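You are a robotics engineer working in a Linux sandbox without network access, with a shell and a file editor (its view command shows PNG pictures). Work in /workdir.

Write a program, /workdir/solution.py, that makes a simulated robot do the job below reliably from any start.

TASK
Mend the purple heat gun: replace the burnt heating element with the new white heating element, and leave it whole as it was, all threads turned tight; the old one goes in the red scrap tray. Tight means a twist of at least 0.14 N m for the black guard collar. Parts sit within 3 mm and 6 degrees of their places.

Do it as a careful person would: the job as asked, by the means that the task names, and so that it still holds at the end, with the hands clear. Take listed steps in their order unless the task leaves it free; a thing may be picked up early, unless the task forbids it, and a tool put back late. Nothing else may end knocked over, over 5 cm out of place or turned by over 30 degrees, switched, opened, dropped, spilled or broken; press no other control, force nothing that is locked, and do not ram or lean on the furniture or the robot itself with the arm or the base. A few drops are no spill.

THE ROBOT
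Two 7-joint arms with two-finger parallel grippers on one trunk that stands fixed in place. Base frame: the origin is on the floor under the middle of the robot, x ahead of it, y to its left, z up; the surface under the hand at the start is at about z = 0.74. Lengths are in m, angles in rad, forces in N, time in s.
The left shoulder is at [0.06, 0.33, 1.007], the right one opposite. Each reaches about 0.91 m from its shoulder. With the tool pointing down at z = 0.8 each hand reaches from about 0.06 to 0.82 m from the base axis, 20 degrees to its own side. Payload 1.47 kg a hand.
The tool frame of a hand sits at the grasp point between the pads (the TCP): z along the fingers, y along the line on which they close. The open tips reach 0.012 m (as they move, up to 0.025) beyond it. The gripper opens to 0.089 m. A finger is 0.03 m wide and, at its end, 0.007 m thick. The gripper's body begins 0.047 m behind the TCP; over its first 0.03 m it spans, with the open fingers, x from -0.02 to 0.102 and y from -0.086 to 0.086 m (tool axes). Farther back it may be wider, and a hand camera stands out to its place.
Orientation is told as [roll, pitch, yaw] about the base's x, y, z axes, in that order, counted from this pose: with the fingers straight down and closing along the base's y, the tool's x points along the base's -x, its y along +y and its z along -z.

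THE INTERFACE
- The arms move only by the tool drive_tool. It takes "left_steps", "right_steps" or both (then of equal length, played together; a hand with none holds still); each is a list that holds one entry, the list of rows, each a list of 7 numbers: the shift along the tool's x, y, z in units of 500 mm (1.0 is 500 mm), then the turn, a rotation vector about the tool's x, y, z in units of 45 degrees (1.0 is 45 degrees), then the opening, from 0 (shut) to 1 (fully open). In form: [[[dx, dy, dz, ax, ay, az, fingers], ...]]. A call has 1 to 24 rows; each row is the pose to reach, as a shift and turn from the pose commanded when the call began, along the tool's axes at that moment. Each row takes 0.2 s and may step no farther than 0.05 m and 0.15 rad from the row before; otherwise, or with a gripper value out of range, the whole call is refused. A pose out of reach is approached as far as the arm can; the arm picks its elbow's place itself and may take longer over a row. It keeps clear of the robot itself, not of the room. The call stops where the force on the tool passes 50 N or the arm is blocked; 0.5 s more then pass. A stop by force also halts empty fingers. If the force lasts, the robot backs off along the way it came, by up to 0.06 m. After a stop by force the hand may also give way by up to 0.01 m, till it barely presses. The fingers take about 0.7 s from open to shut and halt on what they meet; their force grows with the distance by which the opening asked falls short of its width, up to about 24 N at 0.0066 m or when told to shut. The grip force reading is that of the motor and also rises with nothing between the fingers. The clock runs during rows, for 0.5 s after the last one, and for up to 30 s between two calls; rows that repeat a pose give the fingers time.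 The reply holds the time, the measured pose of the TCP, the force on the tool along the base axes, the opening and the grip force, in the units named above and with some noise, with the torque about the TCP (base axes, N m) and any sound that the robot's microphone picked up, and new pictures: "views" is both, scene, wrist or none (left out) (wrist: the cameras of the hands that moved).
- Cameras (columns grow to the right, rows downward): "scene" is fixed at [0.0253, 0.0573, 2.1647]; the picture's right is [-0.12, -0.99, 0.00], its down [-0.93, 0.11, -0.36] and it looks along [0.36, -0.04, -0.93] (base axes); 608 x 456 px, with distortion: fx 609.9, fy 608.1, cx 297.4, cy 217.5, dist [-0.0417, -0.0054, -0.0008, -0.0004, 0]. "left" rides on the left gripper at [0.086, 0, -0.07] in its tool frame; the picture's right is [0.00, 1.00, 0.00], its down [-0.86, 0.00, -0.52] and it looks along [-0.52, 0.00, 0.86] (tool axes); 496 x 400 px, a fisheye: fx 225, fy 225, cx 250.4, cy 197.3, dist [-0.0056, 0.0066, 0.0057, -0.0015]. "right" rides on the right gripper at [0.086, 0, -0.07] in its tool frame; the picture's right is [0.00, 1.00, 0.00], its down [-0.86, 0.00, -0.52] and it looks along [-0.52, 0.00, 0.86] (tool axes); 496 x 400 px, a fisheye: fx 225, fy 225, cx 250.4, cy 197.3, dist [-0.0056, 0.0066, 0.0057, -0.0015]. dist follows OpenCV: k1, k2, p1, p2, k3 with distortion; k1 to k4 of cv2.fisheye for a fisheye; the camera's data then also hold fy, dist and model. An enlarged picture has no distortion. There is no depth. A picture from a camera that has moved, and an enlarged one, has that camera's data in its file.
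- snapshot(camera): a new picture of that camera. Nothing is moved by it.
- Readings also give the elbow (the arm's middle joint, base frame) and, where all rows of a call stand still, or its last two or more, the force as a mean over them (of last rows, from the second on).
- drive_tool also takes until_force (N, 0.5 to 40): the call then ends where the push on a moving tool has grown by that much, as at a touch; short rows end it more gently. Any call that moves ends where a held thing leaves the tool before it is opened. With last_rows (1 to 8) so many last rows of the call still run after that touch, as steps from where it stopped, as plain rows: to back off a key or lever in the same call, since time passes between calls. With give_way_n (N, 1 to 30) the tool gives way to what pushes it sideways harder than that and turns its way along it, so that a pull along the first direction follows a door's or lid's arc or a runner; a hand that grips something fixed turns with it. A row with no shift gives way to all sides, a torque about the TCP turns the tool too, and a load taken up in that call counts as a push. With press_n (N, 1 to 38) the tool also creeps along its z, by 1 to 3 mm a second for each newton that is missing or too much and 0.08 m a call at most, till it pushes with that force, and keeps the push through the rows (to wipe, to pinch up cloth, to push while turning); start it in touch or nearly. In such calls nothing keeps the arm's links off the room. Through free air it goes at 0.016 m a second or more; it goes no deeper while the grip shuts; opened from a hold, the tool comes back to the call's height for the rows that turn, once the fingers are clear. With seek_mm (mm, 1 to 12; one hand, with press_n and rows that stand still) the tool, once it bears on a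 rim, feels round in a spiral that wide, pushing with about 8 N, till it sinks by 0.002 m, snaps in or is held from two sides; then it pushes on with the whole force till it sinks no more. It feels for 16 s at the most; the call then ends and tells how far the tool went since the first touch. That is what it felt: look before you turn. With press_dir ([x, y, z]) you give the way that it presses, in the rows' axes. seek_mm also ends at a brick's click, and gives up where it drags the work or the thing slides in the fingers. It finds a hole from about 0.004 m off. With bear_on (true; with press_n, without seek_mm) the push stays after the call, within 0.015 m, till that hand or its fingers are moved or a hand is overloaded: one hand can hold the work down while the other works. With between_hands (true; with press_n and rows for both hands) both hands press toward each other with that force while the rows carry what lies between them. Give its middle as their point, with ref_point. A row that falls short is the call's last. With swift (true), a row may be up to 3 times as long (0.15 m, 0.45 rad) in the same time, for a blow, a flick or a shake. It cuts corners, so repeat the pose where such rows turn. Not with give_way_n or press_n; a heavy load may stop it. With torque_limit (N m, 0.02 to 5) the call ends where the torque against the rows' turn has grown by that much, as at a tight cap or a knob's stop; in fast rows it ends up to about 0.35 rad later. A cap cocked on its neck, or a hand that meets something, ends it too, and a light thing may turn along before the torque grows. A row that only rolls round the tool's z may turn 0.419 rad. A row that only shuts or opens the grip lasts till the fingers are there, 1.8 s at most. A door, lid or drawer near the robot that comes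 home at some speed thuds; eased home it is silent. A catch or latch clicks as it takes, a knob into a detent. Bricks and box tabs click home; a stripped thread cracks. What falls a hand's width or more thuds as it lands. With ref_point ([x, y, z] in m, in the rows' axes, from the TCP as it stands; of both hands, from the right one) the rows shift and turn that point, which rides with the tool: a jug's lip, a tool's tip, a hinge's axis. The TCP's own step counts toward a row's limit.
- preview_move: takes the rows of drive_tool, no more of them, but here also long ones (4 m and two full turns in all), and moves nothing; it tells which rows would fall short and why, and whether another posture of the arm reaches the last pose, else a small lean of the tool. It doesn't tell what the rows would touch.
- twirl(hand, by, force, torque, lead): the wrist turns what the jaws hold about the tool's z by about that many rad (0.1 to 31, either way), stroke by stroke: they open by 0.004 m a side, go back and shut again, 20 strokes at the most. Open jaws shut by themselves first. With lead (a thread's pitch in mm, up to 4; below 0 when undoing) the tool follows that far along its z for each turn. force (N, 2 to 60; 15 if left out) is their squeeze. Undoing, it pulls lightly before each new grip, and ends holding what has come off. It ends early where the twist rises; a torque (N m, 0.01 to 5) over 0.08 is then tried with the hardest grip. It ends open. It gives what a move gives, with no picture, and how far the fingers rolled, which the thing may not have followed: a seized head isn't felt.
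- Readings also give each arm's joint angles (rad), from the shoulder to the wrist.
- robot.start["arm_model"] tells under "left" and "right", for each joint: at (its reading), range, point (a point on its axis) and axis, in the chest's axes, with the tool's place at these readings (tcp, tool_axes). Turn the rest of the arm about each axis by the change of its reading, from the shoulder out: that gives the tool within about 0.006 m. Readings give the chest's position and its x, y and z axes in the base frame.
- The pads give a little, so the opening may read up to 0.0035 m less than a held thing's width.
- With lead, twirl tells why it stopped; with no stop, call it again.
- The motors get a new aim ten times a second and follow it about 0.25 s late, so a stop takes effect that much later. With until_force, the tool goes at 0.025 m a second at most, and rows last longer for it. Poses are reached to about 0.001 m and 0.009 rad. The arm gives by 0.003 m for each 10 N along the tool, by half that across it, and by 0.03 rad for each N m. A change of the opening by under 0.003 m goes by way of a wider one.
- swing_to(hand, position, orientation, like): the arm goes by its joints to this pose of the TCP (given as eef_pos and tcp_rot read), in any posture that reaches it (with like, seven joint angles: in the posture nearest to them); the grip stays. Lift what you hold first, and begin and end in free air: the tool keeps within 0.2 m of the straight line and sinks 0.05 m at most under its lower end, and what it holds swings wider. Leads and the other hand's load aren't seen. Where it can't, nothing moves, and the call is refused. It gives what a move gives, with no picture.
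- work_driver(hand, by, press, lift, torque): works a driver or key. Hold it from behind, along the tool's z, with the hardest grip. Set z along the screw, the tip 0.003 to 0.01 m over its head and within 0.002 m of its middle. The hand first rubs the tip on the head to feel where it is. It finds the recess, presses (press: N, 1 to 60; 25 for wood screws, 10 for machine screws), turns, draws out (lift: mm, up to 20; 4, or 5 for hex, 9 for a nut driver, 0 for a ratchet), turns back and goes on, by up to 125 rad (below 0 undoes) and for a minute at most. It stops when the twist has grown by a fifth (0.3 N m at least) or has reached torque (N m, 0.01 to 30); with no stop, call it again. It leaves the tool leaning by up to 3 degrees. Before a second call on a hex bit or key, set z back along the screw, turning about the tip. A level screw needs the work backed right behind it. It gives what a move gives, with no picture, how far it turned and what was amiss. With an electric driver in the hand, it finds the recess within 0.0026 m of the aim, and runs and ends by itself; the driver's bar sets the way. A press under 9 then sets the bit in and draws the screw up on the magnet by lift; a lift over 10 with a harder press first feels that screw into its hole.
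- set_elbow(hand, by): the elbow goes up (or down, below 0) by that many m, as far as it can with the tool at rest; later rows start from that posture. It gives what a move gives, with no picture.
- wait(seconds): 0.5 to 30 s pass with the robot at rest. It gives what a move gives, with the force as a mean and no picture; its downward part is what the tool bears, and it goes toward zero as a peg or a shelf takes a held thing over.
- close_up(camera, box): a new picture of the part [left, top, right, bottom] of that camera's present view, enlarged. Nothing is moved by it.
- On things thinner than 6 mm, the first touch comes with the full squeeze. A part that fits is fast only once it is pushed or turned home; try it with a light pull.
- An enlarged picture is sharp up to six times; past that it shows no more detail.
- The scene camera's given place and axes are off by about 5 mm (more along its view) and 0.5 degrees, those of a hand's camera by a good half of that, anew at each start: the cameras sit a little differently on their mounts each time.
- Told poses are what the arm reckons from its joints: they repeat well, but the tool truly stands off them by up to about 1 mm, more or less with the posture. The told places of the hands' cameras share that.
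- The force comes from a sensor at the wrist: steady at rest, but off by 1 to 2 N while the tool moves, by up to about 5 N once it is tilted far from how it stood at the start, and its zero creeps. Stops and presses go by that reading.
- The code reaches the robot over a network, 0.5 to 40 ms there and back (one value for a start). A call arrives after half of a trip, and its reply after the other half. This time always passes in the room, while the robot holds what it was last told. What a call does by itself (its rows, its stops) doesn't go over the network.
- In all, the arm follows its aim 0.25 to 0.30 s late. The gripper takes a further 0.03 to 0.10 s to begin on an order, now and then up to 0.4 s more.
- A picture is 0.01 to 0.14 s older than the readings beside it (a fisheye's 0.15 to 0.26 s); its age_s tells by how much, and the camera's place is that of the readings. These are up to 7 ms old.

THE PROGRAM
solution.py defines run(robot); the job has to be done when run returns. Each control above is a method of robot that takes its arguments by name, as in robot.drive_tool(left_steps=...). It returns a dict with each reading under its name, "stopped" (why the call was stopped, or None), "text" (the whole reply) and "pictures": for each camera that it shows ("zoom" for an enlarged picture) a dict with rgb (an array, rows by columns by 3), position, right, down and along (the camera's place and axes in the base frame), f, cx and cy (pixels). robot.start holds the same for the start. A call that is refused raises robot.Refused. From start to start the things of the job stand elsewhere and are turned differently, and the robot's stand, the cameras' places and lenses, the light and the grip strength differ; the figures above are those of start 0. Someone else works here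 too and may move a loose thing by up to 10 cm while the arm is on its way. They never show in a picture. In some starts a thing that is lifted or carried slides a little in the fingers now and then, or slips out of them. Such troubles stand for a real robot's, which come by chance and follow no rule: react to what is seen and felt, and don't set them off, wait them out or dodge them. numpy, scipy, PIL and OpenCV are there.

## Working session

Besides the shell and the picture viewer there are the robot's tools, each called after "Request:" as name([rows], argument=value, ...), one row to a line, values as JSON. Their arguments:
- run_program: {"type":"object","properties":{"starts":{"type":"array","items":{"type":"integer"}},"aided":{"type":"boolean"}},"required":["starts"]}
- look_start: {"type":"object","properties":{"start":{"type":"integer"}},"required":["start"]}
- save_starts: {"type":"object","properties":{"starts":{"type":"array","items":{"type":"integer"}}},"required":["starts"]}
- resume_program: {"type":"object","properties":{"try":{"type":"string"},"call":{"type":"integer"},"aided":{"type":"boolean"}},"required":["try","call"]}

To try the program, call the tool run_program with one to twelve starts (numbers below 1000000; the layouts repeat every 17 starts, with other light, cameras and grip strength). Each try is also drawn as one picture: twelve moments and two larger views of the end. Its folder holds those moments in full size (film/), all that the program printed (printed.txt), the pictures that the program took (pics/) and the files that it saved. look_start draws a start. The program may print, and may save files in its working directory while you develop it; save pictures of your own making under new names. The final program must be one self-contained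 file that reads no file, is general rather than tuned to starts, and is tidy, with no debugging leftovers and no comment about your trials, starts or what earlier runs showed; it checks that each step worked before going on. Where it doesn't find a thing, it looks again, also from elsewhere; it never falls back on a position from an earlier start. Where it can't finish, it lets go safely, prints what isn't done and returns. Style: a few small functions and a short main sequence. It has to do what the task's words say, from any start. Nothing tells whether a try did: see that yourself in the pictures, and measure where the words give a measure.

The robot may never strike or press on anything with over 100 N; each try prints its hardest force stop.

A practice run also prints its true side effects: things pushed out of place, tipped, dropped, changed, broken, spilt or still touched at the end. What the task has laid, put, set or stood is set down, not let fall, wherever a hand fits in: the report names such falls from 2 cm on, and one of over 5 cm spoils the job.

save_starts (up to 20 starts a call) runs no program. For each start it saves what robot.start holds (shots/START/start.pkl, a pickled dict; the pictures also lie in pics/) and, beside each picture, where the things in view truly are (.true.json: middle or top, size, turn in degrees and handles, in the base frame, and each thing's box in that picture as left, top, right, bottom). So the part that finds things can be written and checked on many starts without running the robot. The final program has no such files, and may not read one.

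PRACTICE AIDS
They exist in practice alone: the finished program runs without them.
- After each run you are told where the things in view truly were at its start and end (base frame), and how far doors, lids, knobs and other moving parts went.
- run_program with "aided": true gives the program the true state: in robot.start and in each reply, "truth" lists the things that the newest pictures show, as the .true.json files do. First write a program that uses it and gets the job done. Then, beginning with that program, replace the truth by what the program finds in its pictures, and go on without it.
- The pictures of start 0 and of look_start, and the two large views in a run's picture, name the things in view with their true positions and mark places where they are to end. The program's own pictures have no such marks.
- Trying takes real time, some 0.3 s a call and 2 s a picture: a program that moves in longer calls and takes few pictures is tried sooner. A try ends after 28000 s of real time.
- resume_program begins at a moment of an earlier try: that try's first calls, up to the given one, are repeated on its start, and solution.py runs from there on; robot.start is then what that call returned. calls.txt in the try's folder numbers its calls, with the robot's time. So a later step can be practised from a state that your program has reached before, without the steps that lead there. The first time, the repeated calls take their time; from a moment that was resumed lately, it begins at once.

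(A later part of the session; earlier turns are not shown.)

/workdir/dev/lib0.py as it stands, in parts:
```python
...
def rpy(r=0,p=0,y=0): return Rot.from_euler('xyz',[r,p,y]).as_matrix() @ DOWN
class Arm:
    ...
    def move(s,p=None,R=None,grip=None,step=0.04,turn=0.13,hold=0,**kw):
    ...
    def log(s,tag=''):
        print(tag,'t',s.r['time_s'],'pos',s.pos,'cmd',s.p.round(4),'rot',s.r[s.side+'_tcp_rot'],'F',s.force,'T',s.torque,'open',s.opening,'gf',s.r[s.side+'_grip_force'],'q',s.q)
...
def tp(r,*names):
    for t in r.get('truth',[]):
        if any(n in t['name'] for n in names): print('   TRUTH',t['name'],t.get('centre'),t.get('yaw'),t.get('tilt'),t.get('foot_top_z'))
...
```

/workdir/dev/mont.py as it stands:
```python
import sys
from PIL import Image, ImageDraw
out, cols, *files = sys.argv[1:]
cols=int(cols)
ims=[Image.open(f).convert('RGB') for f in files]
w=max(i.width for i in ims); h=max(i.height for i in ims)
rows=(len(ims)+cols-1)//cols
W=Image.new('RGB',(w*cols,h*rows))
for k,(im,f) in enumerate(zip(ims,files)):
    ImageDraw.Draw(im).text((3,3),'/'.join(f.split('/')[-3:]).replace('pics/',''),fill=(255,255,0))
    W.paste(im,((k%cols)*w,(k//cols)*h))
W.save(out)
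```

View /workdir/dev/a.png

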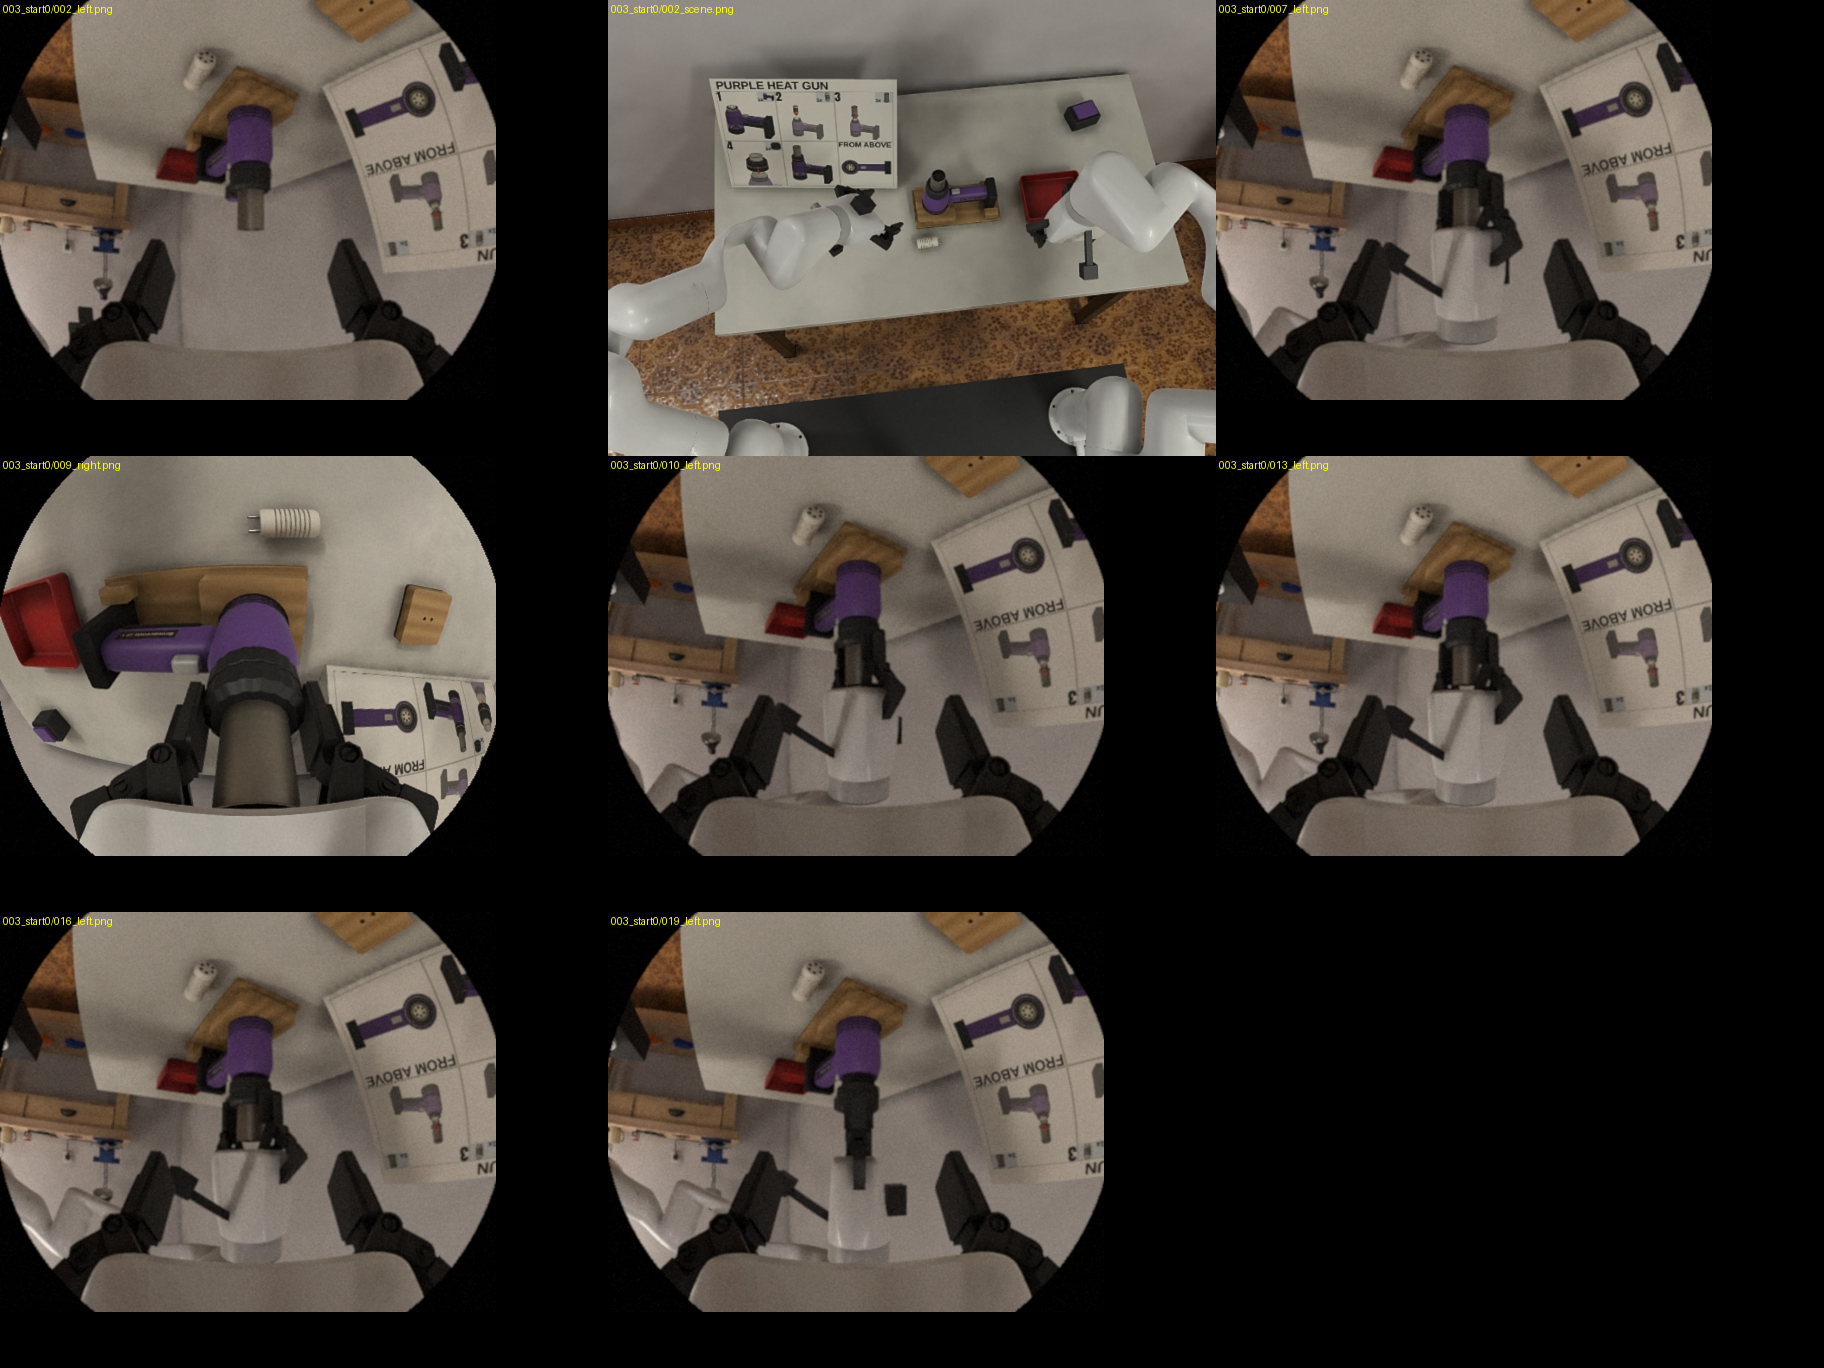

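View /workdir/runs/003_start0/film.png

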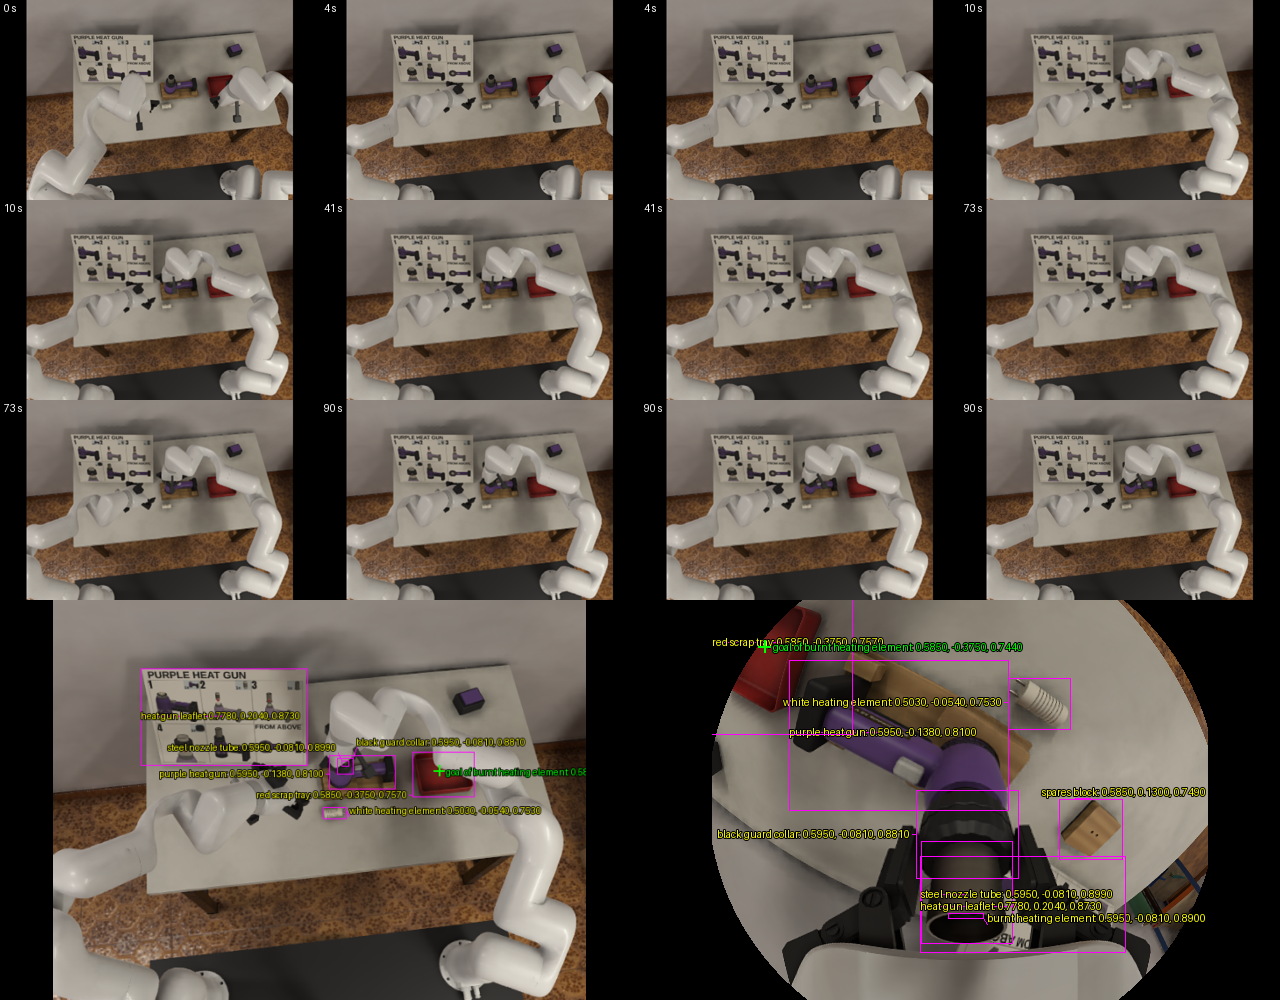

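```bash
cd /workdir; cat runs/003_start0/calls.txt | tail -3; cat >> dev/lib0.py <<'EOF'
def pix(pic,P):
    d=np.asarray(P,float)-pic['position']
    x,y,z=d@pic['right'],d@pic['down'],d@pic['along']
    if pic.get('model')=='fisheye':
        r=np.hypot(x,y)+1e-12; t=np.arctan2(r,z); k=pic['dist']
        s=t*(1+k[0]*t**2+k[1]*t**4+k[2]*t**6+k[3]*t**8)/r
        u,v=x*s,y*s
    else:
        u,v=x/z,y/z
        if 'dist' in pic:
            k=pic['dist']; r2=u*u+v*v; s=1+k[0]*r2+k[1]*r2**2; u,v=u*s,v*s
    return np.stack([pic['cx']+pic['f']*u,pic['cy']+pic.get('fy',pic['f'])*v],-1)
def zoom(A,P,half):
    r=A.robot.snapshot(camera=A.side); pic=r['pictures'][A.side]
    u,v=pix(pic,P)
    return A.robot.close_up(camera=A.side,box=[int(max(0,u-half)),int(max(0,v-half)),int(min(496,u+half)),int(min(400,v+half))])
EOF
cat > dev/e3.py <<'EOF'
def run(robot):
    L,R=Arm(robot,'left'),Arm(robot,'right'); R.grip=0
    g=np.array([0.595,-0.0805,0.87])
    R.move([g[0],g[1],0.965],step=0.01); R.log('lifted')
    R.move([0.42,-0.2,0.965],rpy()); R.move([0.42,-0.2,0.79]); R.log()
    R.move([0.42,-0.2,0.76],until_force=3,step=0.003); R.log('down')
    R.move(grip=0.8,hold=2); R.move([0.42,-0.2,0.84]); R.log()
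    for k in range(3): R.move(hold=2); R.log('settle')
    tp(zoom(R,[0.42,-0.2,0.76],50),'collar')
    zoom(L,[g[0],g[1],0.89],42)
    R.move([0.42,-0.2,0.98]); R.move([g[0],g[1],0.98],hold=3); R.log()
    R.move([g[0],g[1],0.925],hold=3); R.log()
    R.move(grip=0,hold=3,views='wrist'); R.log('grip tube')
    R.move([g[0],g[1],0.93],step=0.001); R.log()
    R.move([g[0],g[1],0.995],step=0.01); R.log()
    R.move([0.42,-0.3,0.995]); R.move([0.42,-0.3,0.83]); R.log()
    R.move([0.42,-0.3,0.78],until_force=3,step=0.003); R.log('down')
    R.move(grip=0.8,hold=2); R.move([0.42,-0.3,0.86]); R.log()
    tp(zoom(R,[0.42,-0.3,0.78],60),'tube')
    tp(zoom(L,[g[0],g[1],0.89],42),'burnt')
    R.move([0.42,-0.3,0.98]); R.move([g[0],g[1],0.98],hold=3); R.log()
    R.move([g[0],g[1],0.915],hold=3); R.log()
    R.move(grip=0,hold=3,views='wrist'); R.log('grip el')
    for k in range(14):
        r=R.move(R.p+[0,0,0.0015],hold=2); R.log('pull')
    tp(zoom(L,[g[0],g[1],0.88],42),'burnt','gun')
    R.move([g[0],g[1],0.96]); R.move([0.45,-0.1,1.0])
    R.move([g[0]+0.02,g[1],0.96])
    tp(zoom(R,[g[0],g[1],0.87],42),'burnt','gun')
EOF
cat dev/lib0.py dev/e3.py > solution.py
```

```text
13 73.1 s snapshot
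14 90.0 s twirl
15 90.0 s snapshot
```

Request:
resume_program(try="003_start0", call=15, aided=true)

```text
start 0: the program ran to its end; ended at 151 s after 53 calls; force stops 0; side effects: hg burnt is still touched; picture: runs/004_start0/film.png
truly, at the start (base frame, m): steel nozzle tube middle [0.595, -0.08, 0.899], turned -90.0 degrees; white heating element middle [0.503, -0.054, 0.753], turned -177.0 degrees; black guard collar middle [0.595, -0.08, 0.87], turned -90.0 degrees; burnt heating element middle [0.595, -0.08, 0.89], turned -90.0 degrees; red scrap tray top [0.585, -0.375, 0.744], turned -90.0 degrees; purple heat gun middle [0.595, -0.137, 0.81], turned -90.0 degrees; spares block middle [0.585, 0.13, 0.749], turned -90.0 degrees; red scrap tray middle [0.585, -0.375, 0.757], turned -90.0 degrees
truly, at the end (base frame, m): steel nozzle tube middle [0.42, -0.301, 0.773], turned -78.0 degrees; white heating element middle [0.503, -0.054, 0.753], turned -177.0 degrees; black guard collar middle [0.441, -0.194, 0.755], turned -89.0 degrees; burnt heating element middle [0.616, -0.082, 0.936], turned -89.0 degrees; red scrap tray top [0.585, -0.375, 0.744], turned -90.0 degrees; purple heat gun middle [0.595, -0.138, 0.81], turned -90.0 degrees; spares block middle [0.585, 0.13, 0.749], turned -90.0 degrees; heat gun leaflet middle [0.778, 0.204, 0.873], turned -97.0 degrees; red scrap tray middle [0.585, -0.375, 0.757], turned -90.0 degrees
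.595  -0.0805  0.9225] rot [0.0, -0.002, 0.002] F [-0.8 -0.3 -0.2] T [ 0.05  0.01 -0.01] open 0.0259 gf 24.0 q [ 2.681 -0.997 -1.723  1.517 -0.988  1.473 -2.162]
pull t 138.3 pos [ 0.5957 -0.081   0.9229] cmd [ 0.595  -0.0805  0.924 ] rot [0.0, -0.002, 0.003] F [ 0.  -0.3 -0.4] T [ 0.03 -0.01 -0.02] open 0.0259 gf 23.8 q [ 2.681 -0.995 -1.723  1.515 -0.988  1.473 -2.164]
pull t 139.5 pos [ 0.5956 -0.0811  0.9244] cmd [ 0.595  -0.0805  0.9255] rot [0.0, -0.002, 0.003] F [-0.1 -0.2 -0.1] T [ 0.02 -0.02 -0.01] open 0.0259 gf 23.7 q [ 2.681 -0.993 -1.721  1.513 -0.986  1.477 -2.164]
pull t 140.6 pos [ 0.5957 -0.0812  0.9263] cmd [ 0.595  -0.0805  0.927 ] rot [0.0, -0.002, 0.003] F [ 0.  -0.3 -0.4] T [ 0.04  0.   -0.01] open 0.0259 gf 23.7 q [ 2.681 -0.991 -1.719  1.51  -0.984  1.48  -2.166]
pull t 141.8 pos [ 0.5957 -0.0813  0.9277] cmd [ 0.595  -0.0805  0.9285] rot [0.0, -0.002, 0.003] F [ 0.  -0.3 -0.2] T [ 0.04  0.   -0.02] open 0.0259 gf 24.1 q [ 2.681 -0.99  -1.717  1.508 -0.983  1.482 -2.168]
pull t 142.9 pos [ 0.5957 -0.0813  0.9293] cmd [ 0.595  -0.0805  0.93  ] rot [0.0, -0.002, 0.003] F [ 0.1  0.  -0.3] T [ 0.01  0.01 -0.01] open 0.0259 gf 23.9 q [ 2.681 -0.988 -1.716  1.506 -0.981  1.485 -2.168]
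pull t 144.0 pos [ 0.5956 -0.0813  0.9302] cmd [ 0.595  -0.0805  0.9315] rot [0.0, -0.002, 0.003] F [ 0.3 -0.2 -0.2] T [ 0.03  0.04 -0.02] open 0.0259 gf 23.5 q [ 2.683 -0.988 -1.714  1.504 -0.979  1.487 -2.169]
pull t 145.2 pos [ 0.5958 -0.0816  0.932 ] cmd [ 0.595  -0.0805  0.933 ] rot [0.0, -0.002, 0.003] F [ 0.  -0.4 -0.3] T [ 0.06 -0.01 -0.02] open 0.0259 gf 24.3 q [ 2.683 -0.986 -1.712  1.501 -0.977  1.491 -2.169]
pull t 146.3 pos [ 0.5959 -0.0816  0.9337] cmd [ 0.595  -0.0805  0.9345] rot [0.0, -0.004, 0.003] F [ 0.  -0.4 -0.4] T [ 0.06 -0.01 -0.02] open 0.0259 gf 23.8 q [ 2.683 -0.984 -1.712  1.497 -0.976  1.494 -2.171]
pull t 147.5 pos [ 0.596  -0.0815  0.9347] cmd [ 0.595  -0.0805  0.936 ] rot [0.0, -0.004, 0.003] F [-0.1  0.  -0.4] T [ 0.01 -0.01 -0.02] open 0.0259 gf 24.5 q [ 2.683 -0.983 -1.71   1.496 -0.976  1.496 -2.171]
   TRUTH burnt heating element [0.596, -0.082, 0.912] -89.0 1 [0.881, 0.942]
   TRUTH purple heat gun [0.595, -0.138, 0.81] -90.0 0 [0.75, 0.87]
   TRUTH heat gun leaflet [0.778, 0.204, 0.873] -97.0 0 [0.74, 1.005]
   TRUTH burnt heating element [0.616, -0.082, 0.936] -89.0 1 [0.905, 0.967]
   TRUTH purple heat gun [0.595, -0.138, 0.81] -90.0 0 [0.75, 0.87]
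   TRUTH heat gun leaflet [0.778, 0.204, 0.873] -97.0 0 [0.74, 1.005]
```

```bash
cd /workdir; p=runs/004_start0; cut -d' ' -f1-200 $p/printed.txt | sed 's/ q \[.*//' | head -32; python3 dev/mont.py dev/a.png 4 $(ls $p/pics/*zoom.png) 
```

```text
lifted t 92.0 pos [ 0.5949 -0.0806  0.9653] cmd [ 0.595  -0.0805  0.965 ] rot [-0.007, 0.003, 0.558] F [ 0.2 -0.1 -0.2] T [ 0.01  0.02 -0.02] open 0.0522 gf 24.0
 t 95.3 pos [ 0.4202 -0.1997  0.7906] cmd [ 0.42 -0.2   0.79] rot [0.002, -0.005, 0.003] F [0.  0.1 2.1] T [ 0.09 -0.06 -0.02] open 0.0522 gf 23.9
STOP stopped in row 2 (right hand): the force on the tool changed by as much as was asked; the commanded pose now lies on the row's line, as far along as the tool got
down t 96.3 pos [ 0.4198 -0.1998  0.7904] cmd [ 0.4198 -0.1998  0.7904] rot [0.0, -0.004, 0.003] F [-0.5 -0.1  0.7] T [-0.01 -0.02  0.  ] open 0.0522 gf 24.0
 t 98.8 pos [ 0.4199 -0.2001  0.8405] cmd [ 0.42 -0.2   0.84] rot [0.002, -0.005, 0.002] F [ 0.1 -0.3  0. ] T [ 0.03  0.01 -0.02] open 0.071 gf 0.1
settle t 99.9 pos [ 0.4201 -0.1999  0.8401] cmd [ 0.42 -0.2   0.84] rot [0.0, -0.004, 0.003] F [ 0.  -0.2  0.2] T [ 0.03  0.   -0.01] open 0.071 gf 0.1
settle t 101.1 pos [ 0.4201 -0.1999  0.8401] cmd [ 0.42 -0.2   0.84] rot [0.0, -0.004, 0.003] F [ 0.2 -0.3  0.1] T [ 0.04  0.02 -0.01] open 0.071 gf 0.1
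settle t 102.2 pos [ 0.4201 -0.1999  0.8401] cmd [ 0.42 -0.2   0.84] rot [0.0, -0.004, 0.003] F [ 0.  -0.1  0.2] T [ 0.02  0.   -0.01] open 0.071 gf 0.1
   TRUTH black guard collar [0.441, -0.194, 0.755] -89.0 0 [0.74, 0.77]
 t 106.2 pos [ 0.5964 -0.0811  0.9794] cmd [ 0.595  -0.0805  0.98  ] rot [0.0, -0.002, 0.002] F [ 0.  -0.2  0.4] T [ 0.03  0.   -0.01] open 0.071 gf 0.1
 t 107.8 pos [ 0.5961 -0.0811  0.9244] cmd [ 0.595  -0.0805  0.925 ] rot [0.0, -0.002, 0.003] F [ 0.  -0.1  0. ] T [ 0.02 -0.01 -0.01] open 0.071 gf 0.0
grip tube t 109.5 pos [ 0.596  -0.0809  0.9246] cmd [ 0.595  -0.0805  0.925 ] rot [0.0, -0.002, 0.003] F [-0.2  0.5  0.7] T [ 0.03  0.03 -0.01] open 0.0318 gf 23.6
 t 111.3 pos [ 0.5961 -0.0807  0.9293] cmd [ 0.595  -0.0805  0.93  ] rot [0.0, -0.002, 0.003] F [-0.2  0.1 -0.4] T [-0.01 -0.03 -0.01] open 0.0318 gf 23.6
 t 113.2 pos [ 0.5963 -0.0809  0.9945] cmd [ 0.595  -0.0805  0.995 ] rot [0.0, -0.002, 0.003] F [ 0.2  0.  -0.2] T [ 0.    0.03 -0.02] open 0.0318 gf 23.4
 t 118.4 pos [ 0.4207 -0.2995  0.8304] cmd [ 0.42 -0.3   0.83] rot [0.0, -0.004, 0.003] F [ 0.  -0.1 -0.3] T [ 0.01 -0.01 -0.01] open 0.0318 gf 23.6
STOP stopped in row 13 (right hand): the force on the tool changed by as much as was asked; the commanded pose now lies on the row's line, as far along as the tool got
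down t 121.6 pos [ 0.4209 -0.3     0.7991] cmd [ 0.4209 -0.3     0.7991] rot [0.0, -0.004, 0.003] F [-0.3 -0.1  0.7] T [ 0.02 -0.01 -0.02] open 0.0318 gf 23.8
 t 124.1 pos [ 0.4194 -0.3001  0.8602] cmd [ 0.42 -0.3   0.86] rot [0.0, -0.005, 0.003] F [-0.2 -0.1  0.3] T [ 0.02 -0.04 -0.02] open 0.071 gf 0.1
   TRUTH steel nozzle tube [0.42, -0.301, 0.773] -78.0 0 [0.74, 0.806]
   TRUTH burnt heating element [0.596, -0.081, 0.891] -89.0 0 [0.86, 0.921]
 t 128.1 pos [ 0.5962 -0.081   0.979 ] cmd [ 0.595  -0.0805  0.98  ] rot [0.0, -0.002, 0.003] F [-0.3 -0.2  0.2] T [ 0.03 -0.05 -0.01] open 0.071 gf 0.0
 t 129.7 pos [ 0.5955 -0.0818  0.9137] cmd [ 0.595  -0.0805  0.915 ] rot [0.0, -0.002, 0.003] F [ 0.  -0.2  0.4] T [ 0.02  0.   -0.01] open 0.071 gf 0.1
grip el t 131.4 pos [ 0.5954 -0.0813  0.9139] cmd [ 0.595  -0.0805  0.915 ] rot [0.002, -0.002, 0.003] F [-0.1  1.4  0.4] T [ 0.07 -0.02 -0.02] open 0.0259 gf 24.1
pull t 132.6 pos [ 0.5956 -0.0811  0.9151] cmd [ 0.595  -0.0805  0.9165] rot [0.0, -0.002, 0.003] F [-1.1  0.4 -0.6] T [ 0.06 -0.02 -0.02] open 0.0259 gf 24.1
pull t 133.7 pos [ 0.5955 -0.081   0.9172] cmd [ 0.595  -0.0805  0.918 ] rot [0.0, -0.002, 0.003] F [-0.7 -0.1  0. ] T [ 0.06 -0.03 -0.01] open 0.0259 gf 23.6
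pull t 134.9 pos [ 0.5963 -0.0809  0.9189] cmd [ 0.595  -0.0805  0.9195] rot [0.0, 0.0, 0.003] F [-1.2 -0.1  0. ] T [ 0.06  0.05 -0.02] open 0.0259 gf 24.1
pull t 136.0 pos [ 0.5956 -0.0811  0.9197] cmd [ 0.595  -0.0805  0.921 ] rot [0.0, -0.002, 0.003] F [-1.  -0.1 -0.5] T [ 0.05  0.04 -0.02] open 0.0259 gf 24.1
pull t 137.2 pos [ 0.5958 -0.081   0.9218] cmd [ 0.595  -0.0805  0.9225] rot [0.0, -0.002, 0.002] F [-0.8 -0.3 -0.2] T [ 0.05  0.01 -0.01] open 0.0259 gf 24.0
pull t 138.3 pos [ 0.5957 -0.081   0.9229] cmd [ 0.595  -0.0805  0.924 ] rot [0.0, -0.002, 0.003] F [ 0.  -0.3 -0.4] T [ 0.03 -0.01 -0.02] open 0.0259 gf 23.8
pull t 139.5 pos [ 0.5956 -0.0811  0.9244] cmd [ 0.595  -0.0805  0.9255] rot [0.0, -0.002, 0.003] F [-0.1 -0.2 -0.1] T [ 0.02 -0.02 -0.01] open 0.0259 gf 23.7
pull t 140.6 pos [ 0.5957 -0.0812  0.9263] cmd [ 0.595  -0.0805  0.927 ] rot [0.0, -0.002, 0.003] F [ 0.  -0.3 -0.4] T [ 0.04  0.   -0.01] open 0.0259 gf 23.7
pull t 141.8 pos [ 0.5957 -0.0813  0.9277] cmd [ 0.595  -0.0805  0.9285] rot [0.0, -0.002, 0.003] F [ 0.  -0.3 -0.2] T [ 0.04  0.   -0.02] open 0.0259 gf 24.1
```

View /workdir/dev/a.png

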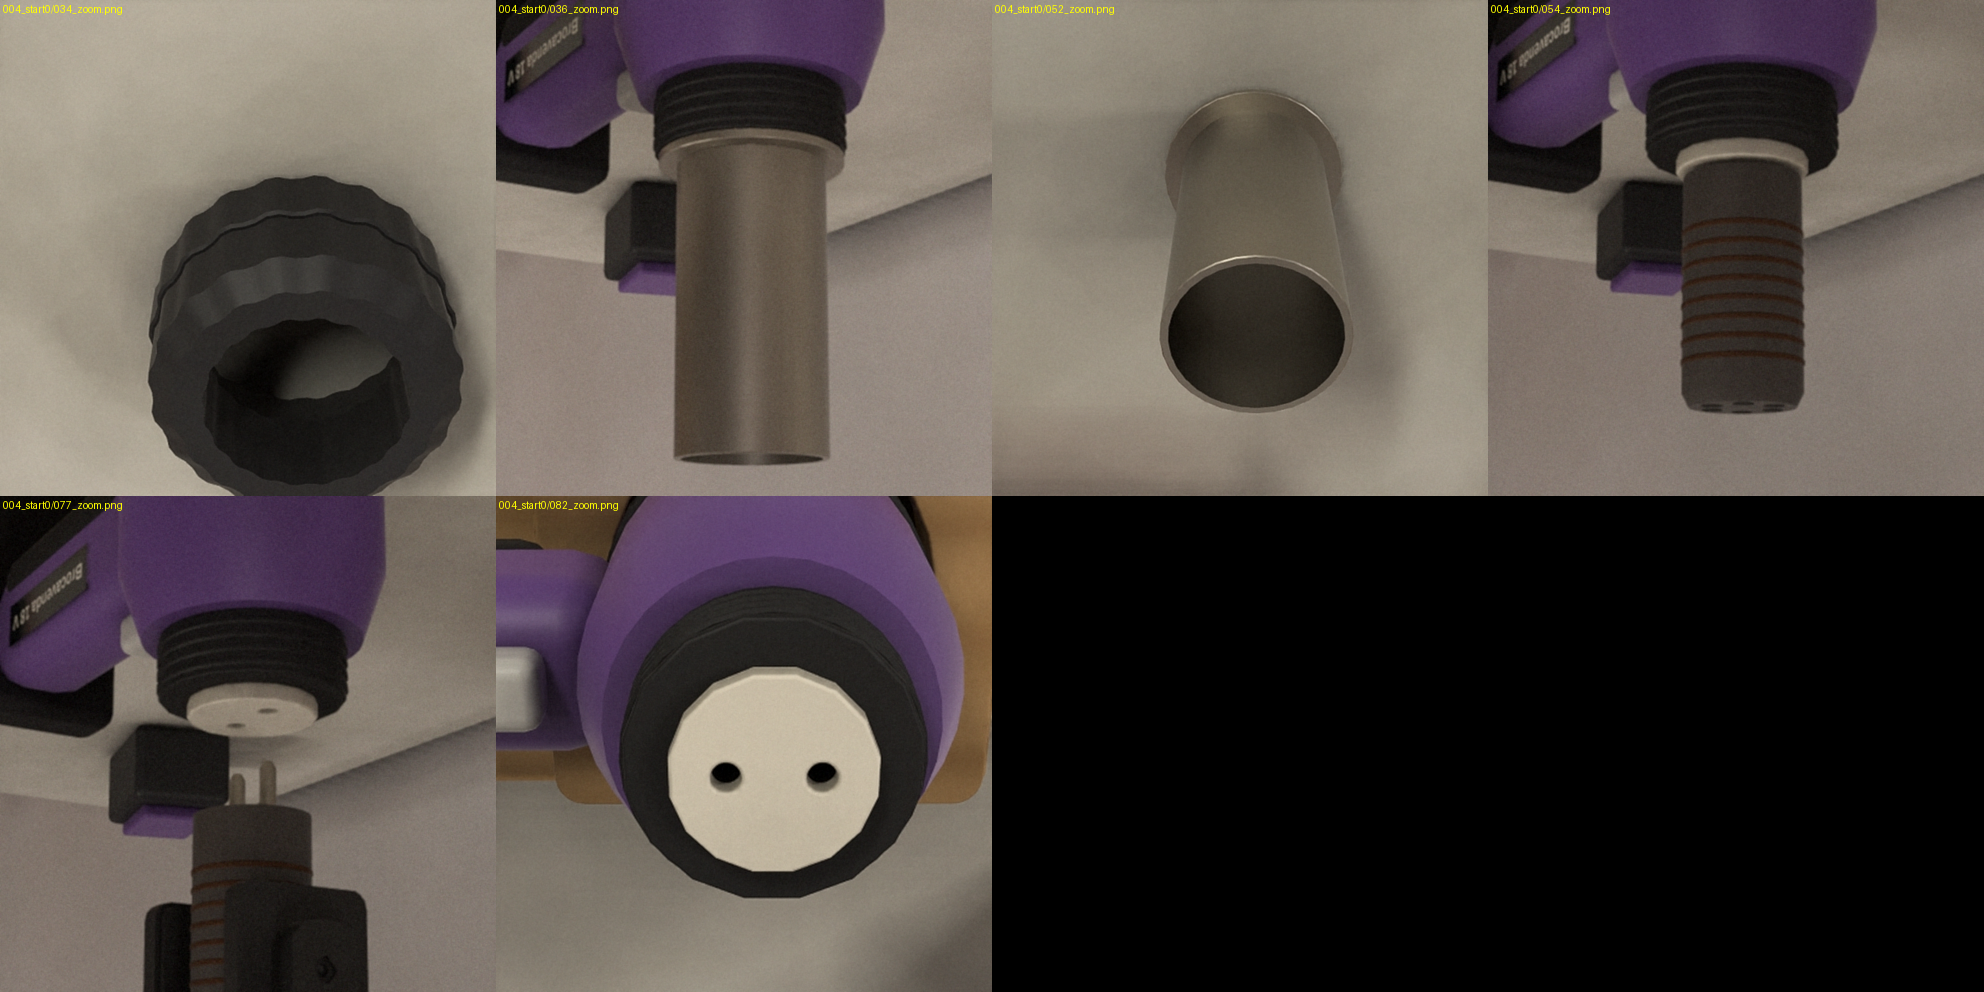

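```bash
cd /workdir; p=runs/004_start0; ls $p/film $p/pics/*.png | tr '\n' ' '; cat $p/calls.txt | sed -n 14,26p; python3 dev/mont.py dev/a.png 3 $p/film/0[0-2]* $p/pics/033_right.png runs/003_start0/pics/019_left.png runs/003_start0/pics/009_right.png
```

```text
runs/004_start0/pics/021_left.png runs/004_start0/pics/033_right.png runs/004_start0/pics/034_zoom.png runs/004_start0/pics/035_left.png runs/004_start0/pics/036_zoom.png runs/004_start0/pics/041_right.png runs/004_start0/pics/051_right.png runs/004_start0/pics/052_zoom.png runs/004_start0/pics/053_left.png runs/004_start0/pics/054_zoom.png runs/004_start0/pics/059_right.png runs/004_start0/pics/076_left.png runs/004_start0/pics/077_zoom.png runs/004_start0/pics/081_right.png runs/004_start0/pics/082_zoom.png  runs/004_start0/film: 00_0s.png 01_7s.png 02_41s.png 03_73s.png 04_90s.png 05_95s.png 06_108s.png 07_116s.png 08_123s.png 09_130s.png 10_145s.png 11_151s.png 14 90.0 s twirl
15 90.0 s snapshot
16 92.0 s drive_tool
17 93.8 s drive_tool
18 95.3 s drive_tool
19 96.3 s drive_tool
20 97.8 s drive_tool
21 98.8 s drive_tool
22 99.9 s drive_tool
23 101.1 s drive_tool
24 102.2 s drive_tool
25 102.2 s snapshot
26 102.3 s close_up
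```

View /workdir/dev/a.png

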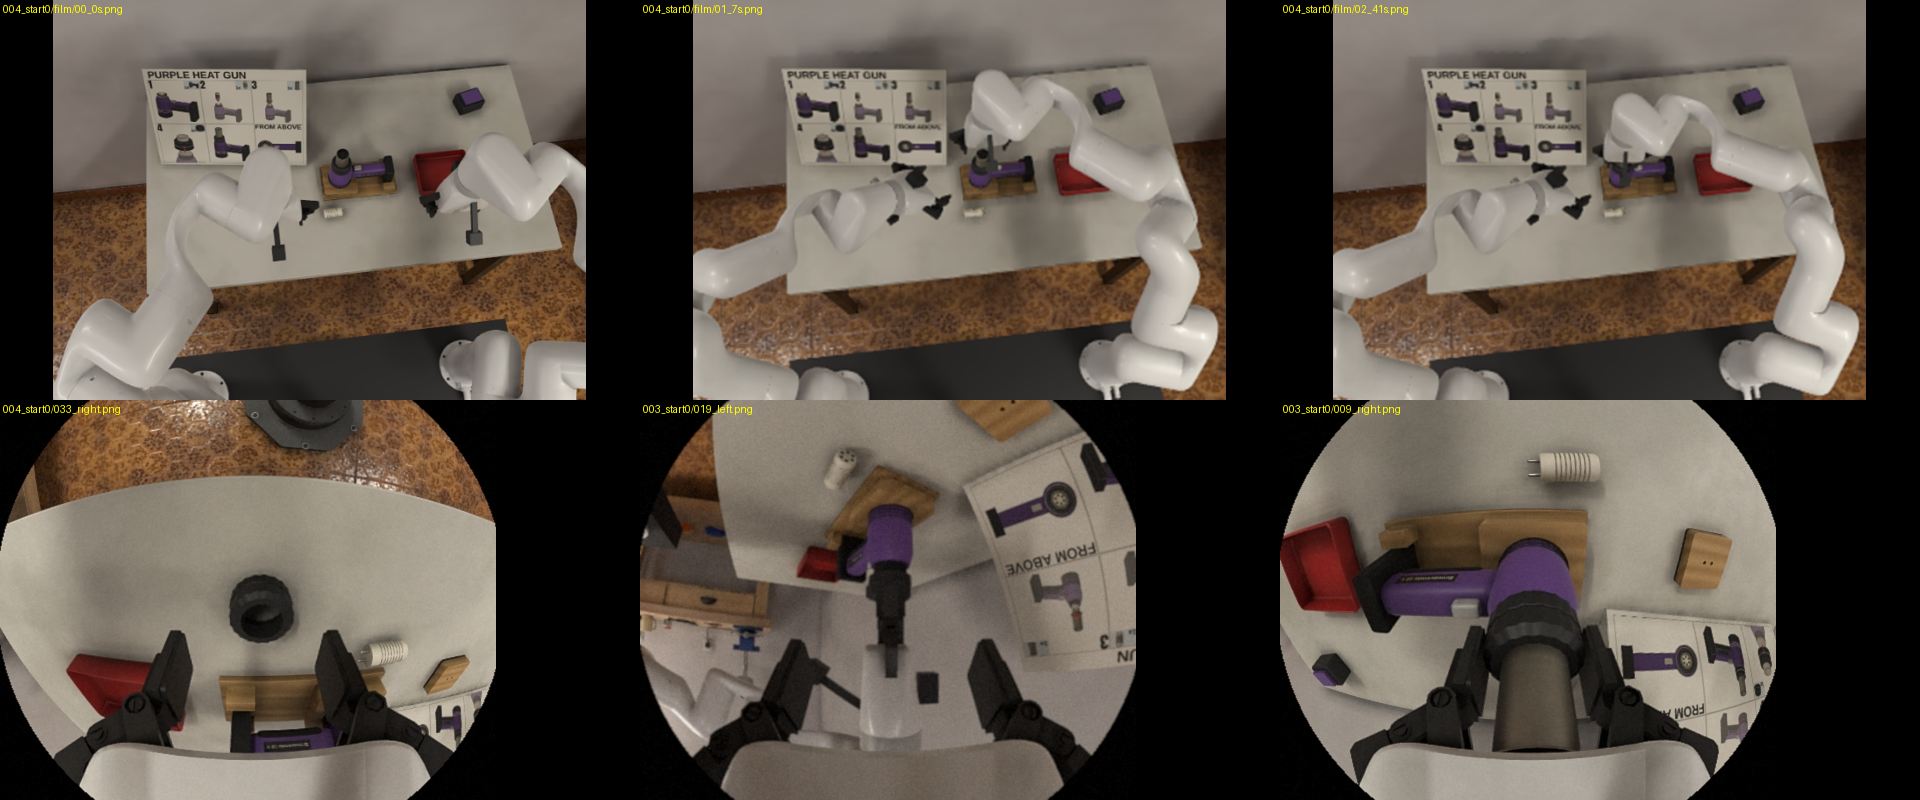

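```bash
cd /workdir; cat > dev/e4.py <<'EOF'
def run(robot):
    L,R=Arm(robot,'left'),Arm(robot,'right'); R.grip=0
    g=np.array([0.595,-0.0805,0.87])
    tp(zoom(L,[g[0],g[1],0.89],42),'collar')
    tp(robot.snapshot(camera='right'),'collar')
    r=R.move([g[0],g[1],0.965],step=0.01,views='wrist'); R.log('lifted'); tp(r,'collar')
    tp(zoom(L,[g[0],g[1],0.94],42),'collar')
    r=R.move([0.42,-0.2,0.965],rpy(),views='wrist'); tp(r,'collar')
    r=R.move([0.42,-0.2,0.81],views='wrist'); tp(r,'collar'); R.log()
    r=R.move([0.42,-0.2,0.76],until_force=3,step=0.003,views='wrist'); R.log('down'); tp(r,'collar')
EOF
cat dev/lib0.py dev/e4.py > solution.py
```

```text
(no output)
```

Request:
resume_program(try="003_start0", call=15, aided=true)

```text
start 0: the program ran to its end; ended at 98 s after 9 calls; force stops 0; side effects: hg collar is still touched; picture: runs/005_start0/film.png
truly, at the start (base frame, m): steel nozzle tube middle [0.595, -0.08, 0.899], turned -90.0 degrees; white heating element middle [0.503, -0.054, 0.753], turned -177.0 degrees; black guard collar middle [0.595, -0.08, 0.87], turned -90.0 degrees; burnt heating element middle [0.595, -0.08, 0.89], turned -90.0 degrees; red scrap tray top [0.585, -0.375, 0.744], turned -90.0 degrees; purple heat gun middle [0.595, -0.137, 0.81], turned -90.0 degrees; spares block middle [0.585, 0.13, 0.749], turned -90.0 degrees; red scrap tray middle [0.585, -0.375, 0.757], turned -90.0 degrees
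truly, at the end (base frame, m): steel nozzle tube middle [0.596, -0.081, 0.899], turned -79.0 degrees; white heating element middle [0.503, -0.054, 0.753], turned -177.0 degrees; black guard collar middle [0.425, -0.201, 0.769], turned -88.0 degrees; burnt heating element middle [0.596, -0.081, 0.891], turned -90.0 degrees; purple heat gun middle [0.596, -0.137, 0.81], turned -90.0 degrees; red scrap tray middle [0.585, -0.375, 0.757], turned -90.0 degrees; spares block middle [0.585, 0.13, 0.749], turned -90.0 degrees; heat gun leaflet middle [0.778, 0.204, 0.873], turned -97.0 degrees
   TRUTH black guard collar [0.595, -0.081, 0.881] -59.0 0 [0.866, 0.897]
   TRUTH black guard collar [0.595, -0.081, 0.881] -59.0 0 [0.866, 0.897]
lifted t 92.1 pos [ 0.5948 -0.0802  0.9648] cmd [ 0.595  -0.0805  0.965 ] rot [-0.007, 0.003, 0.559] F [ 0.2 -0.2 -0.1] T [ 0.04  0.02 -0.01] open 0.0522 gf 23.9 q [ 2.702 -1.056 -1.576  1.424 -1.065  1.644 -2.702]
   TRUTH black guard collar [0.595, -0.081, 0.942] -59.0 0 [0.927, 0.957]
   TRUTH black guard collar [0.595, -0.081, 0.942] -59.0 0 [0.927, 0.958]
   TRUTH black guard collar [0.424, -0.201, 0.943] -88.0 42 [0.913, 0.972]
   TRUTH black guard collar [0.424, -0.201, 0.788] -88.0 42 [0.758, 0.817]
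 t 95.3 pos [ 0.4196 -0.2     0.8096] cmd [ 0.42 -0.2   0.81] rot [-0.002, -0.005, -0.002] F [-0.4 -0.6  0. ] T [ 0.09 -0.05 -0.01] open 0.0522 gf 24.0 q [ 1.939 -1.112 -1.522  2.449 -1.236  1.251 -1.937]
STOP stopped in row 8 (right hand): the force on the tool changed by as much as was asked; the commanded pose now lies on the row's line, as far along as the tool got
down t 97.5 pos [ 0.4201 -0.1996  0.7914] cmd [ 0.4201 -0.1996  0.7914] rot [0.0, -0.003, 0.0] F [-0.3 -0.3  0.8] T [ 0.02  0.01 -0.01] open 0.0522 gf 23.6 q [ 1.962 -1.114 -1.583  2.45  -1.279  1.216 -1.925]
   TRUTH black guard collar [0.425, -0.201, 0.769] -88.0 41 [0.74, 0.799]
```

```bash
cd /workdir; p=runs/005_start0;  python3 dev/mont.py dev/a.png 4 $(ls $p/pics/*zoom.png $p/pics/*right.png|sort) 
```

```text
(no output)
```

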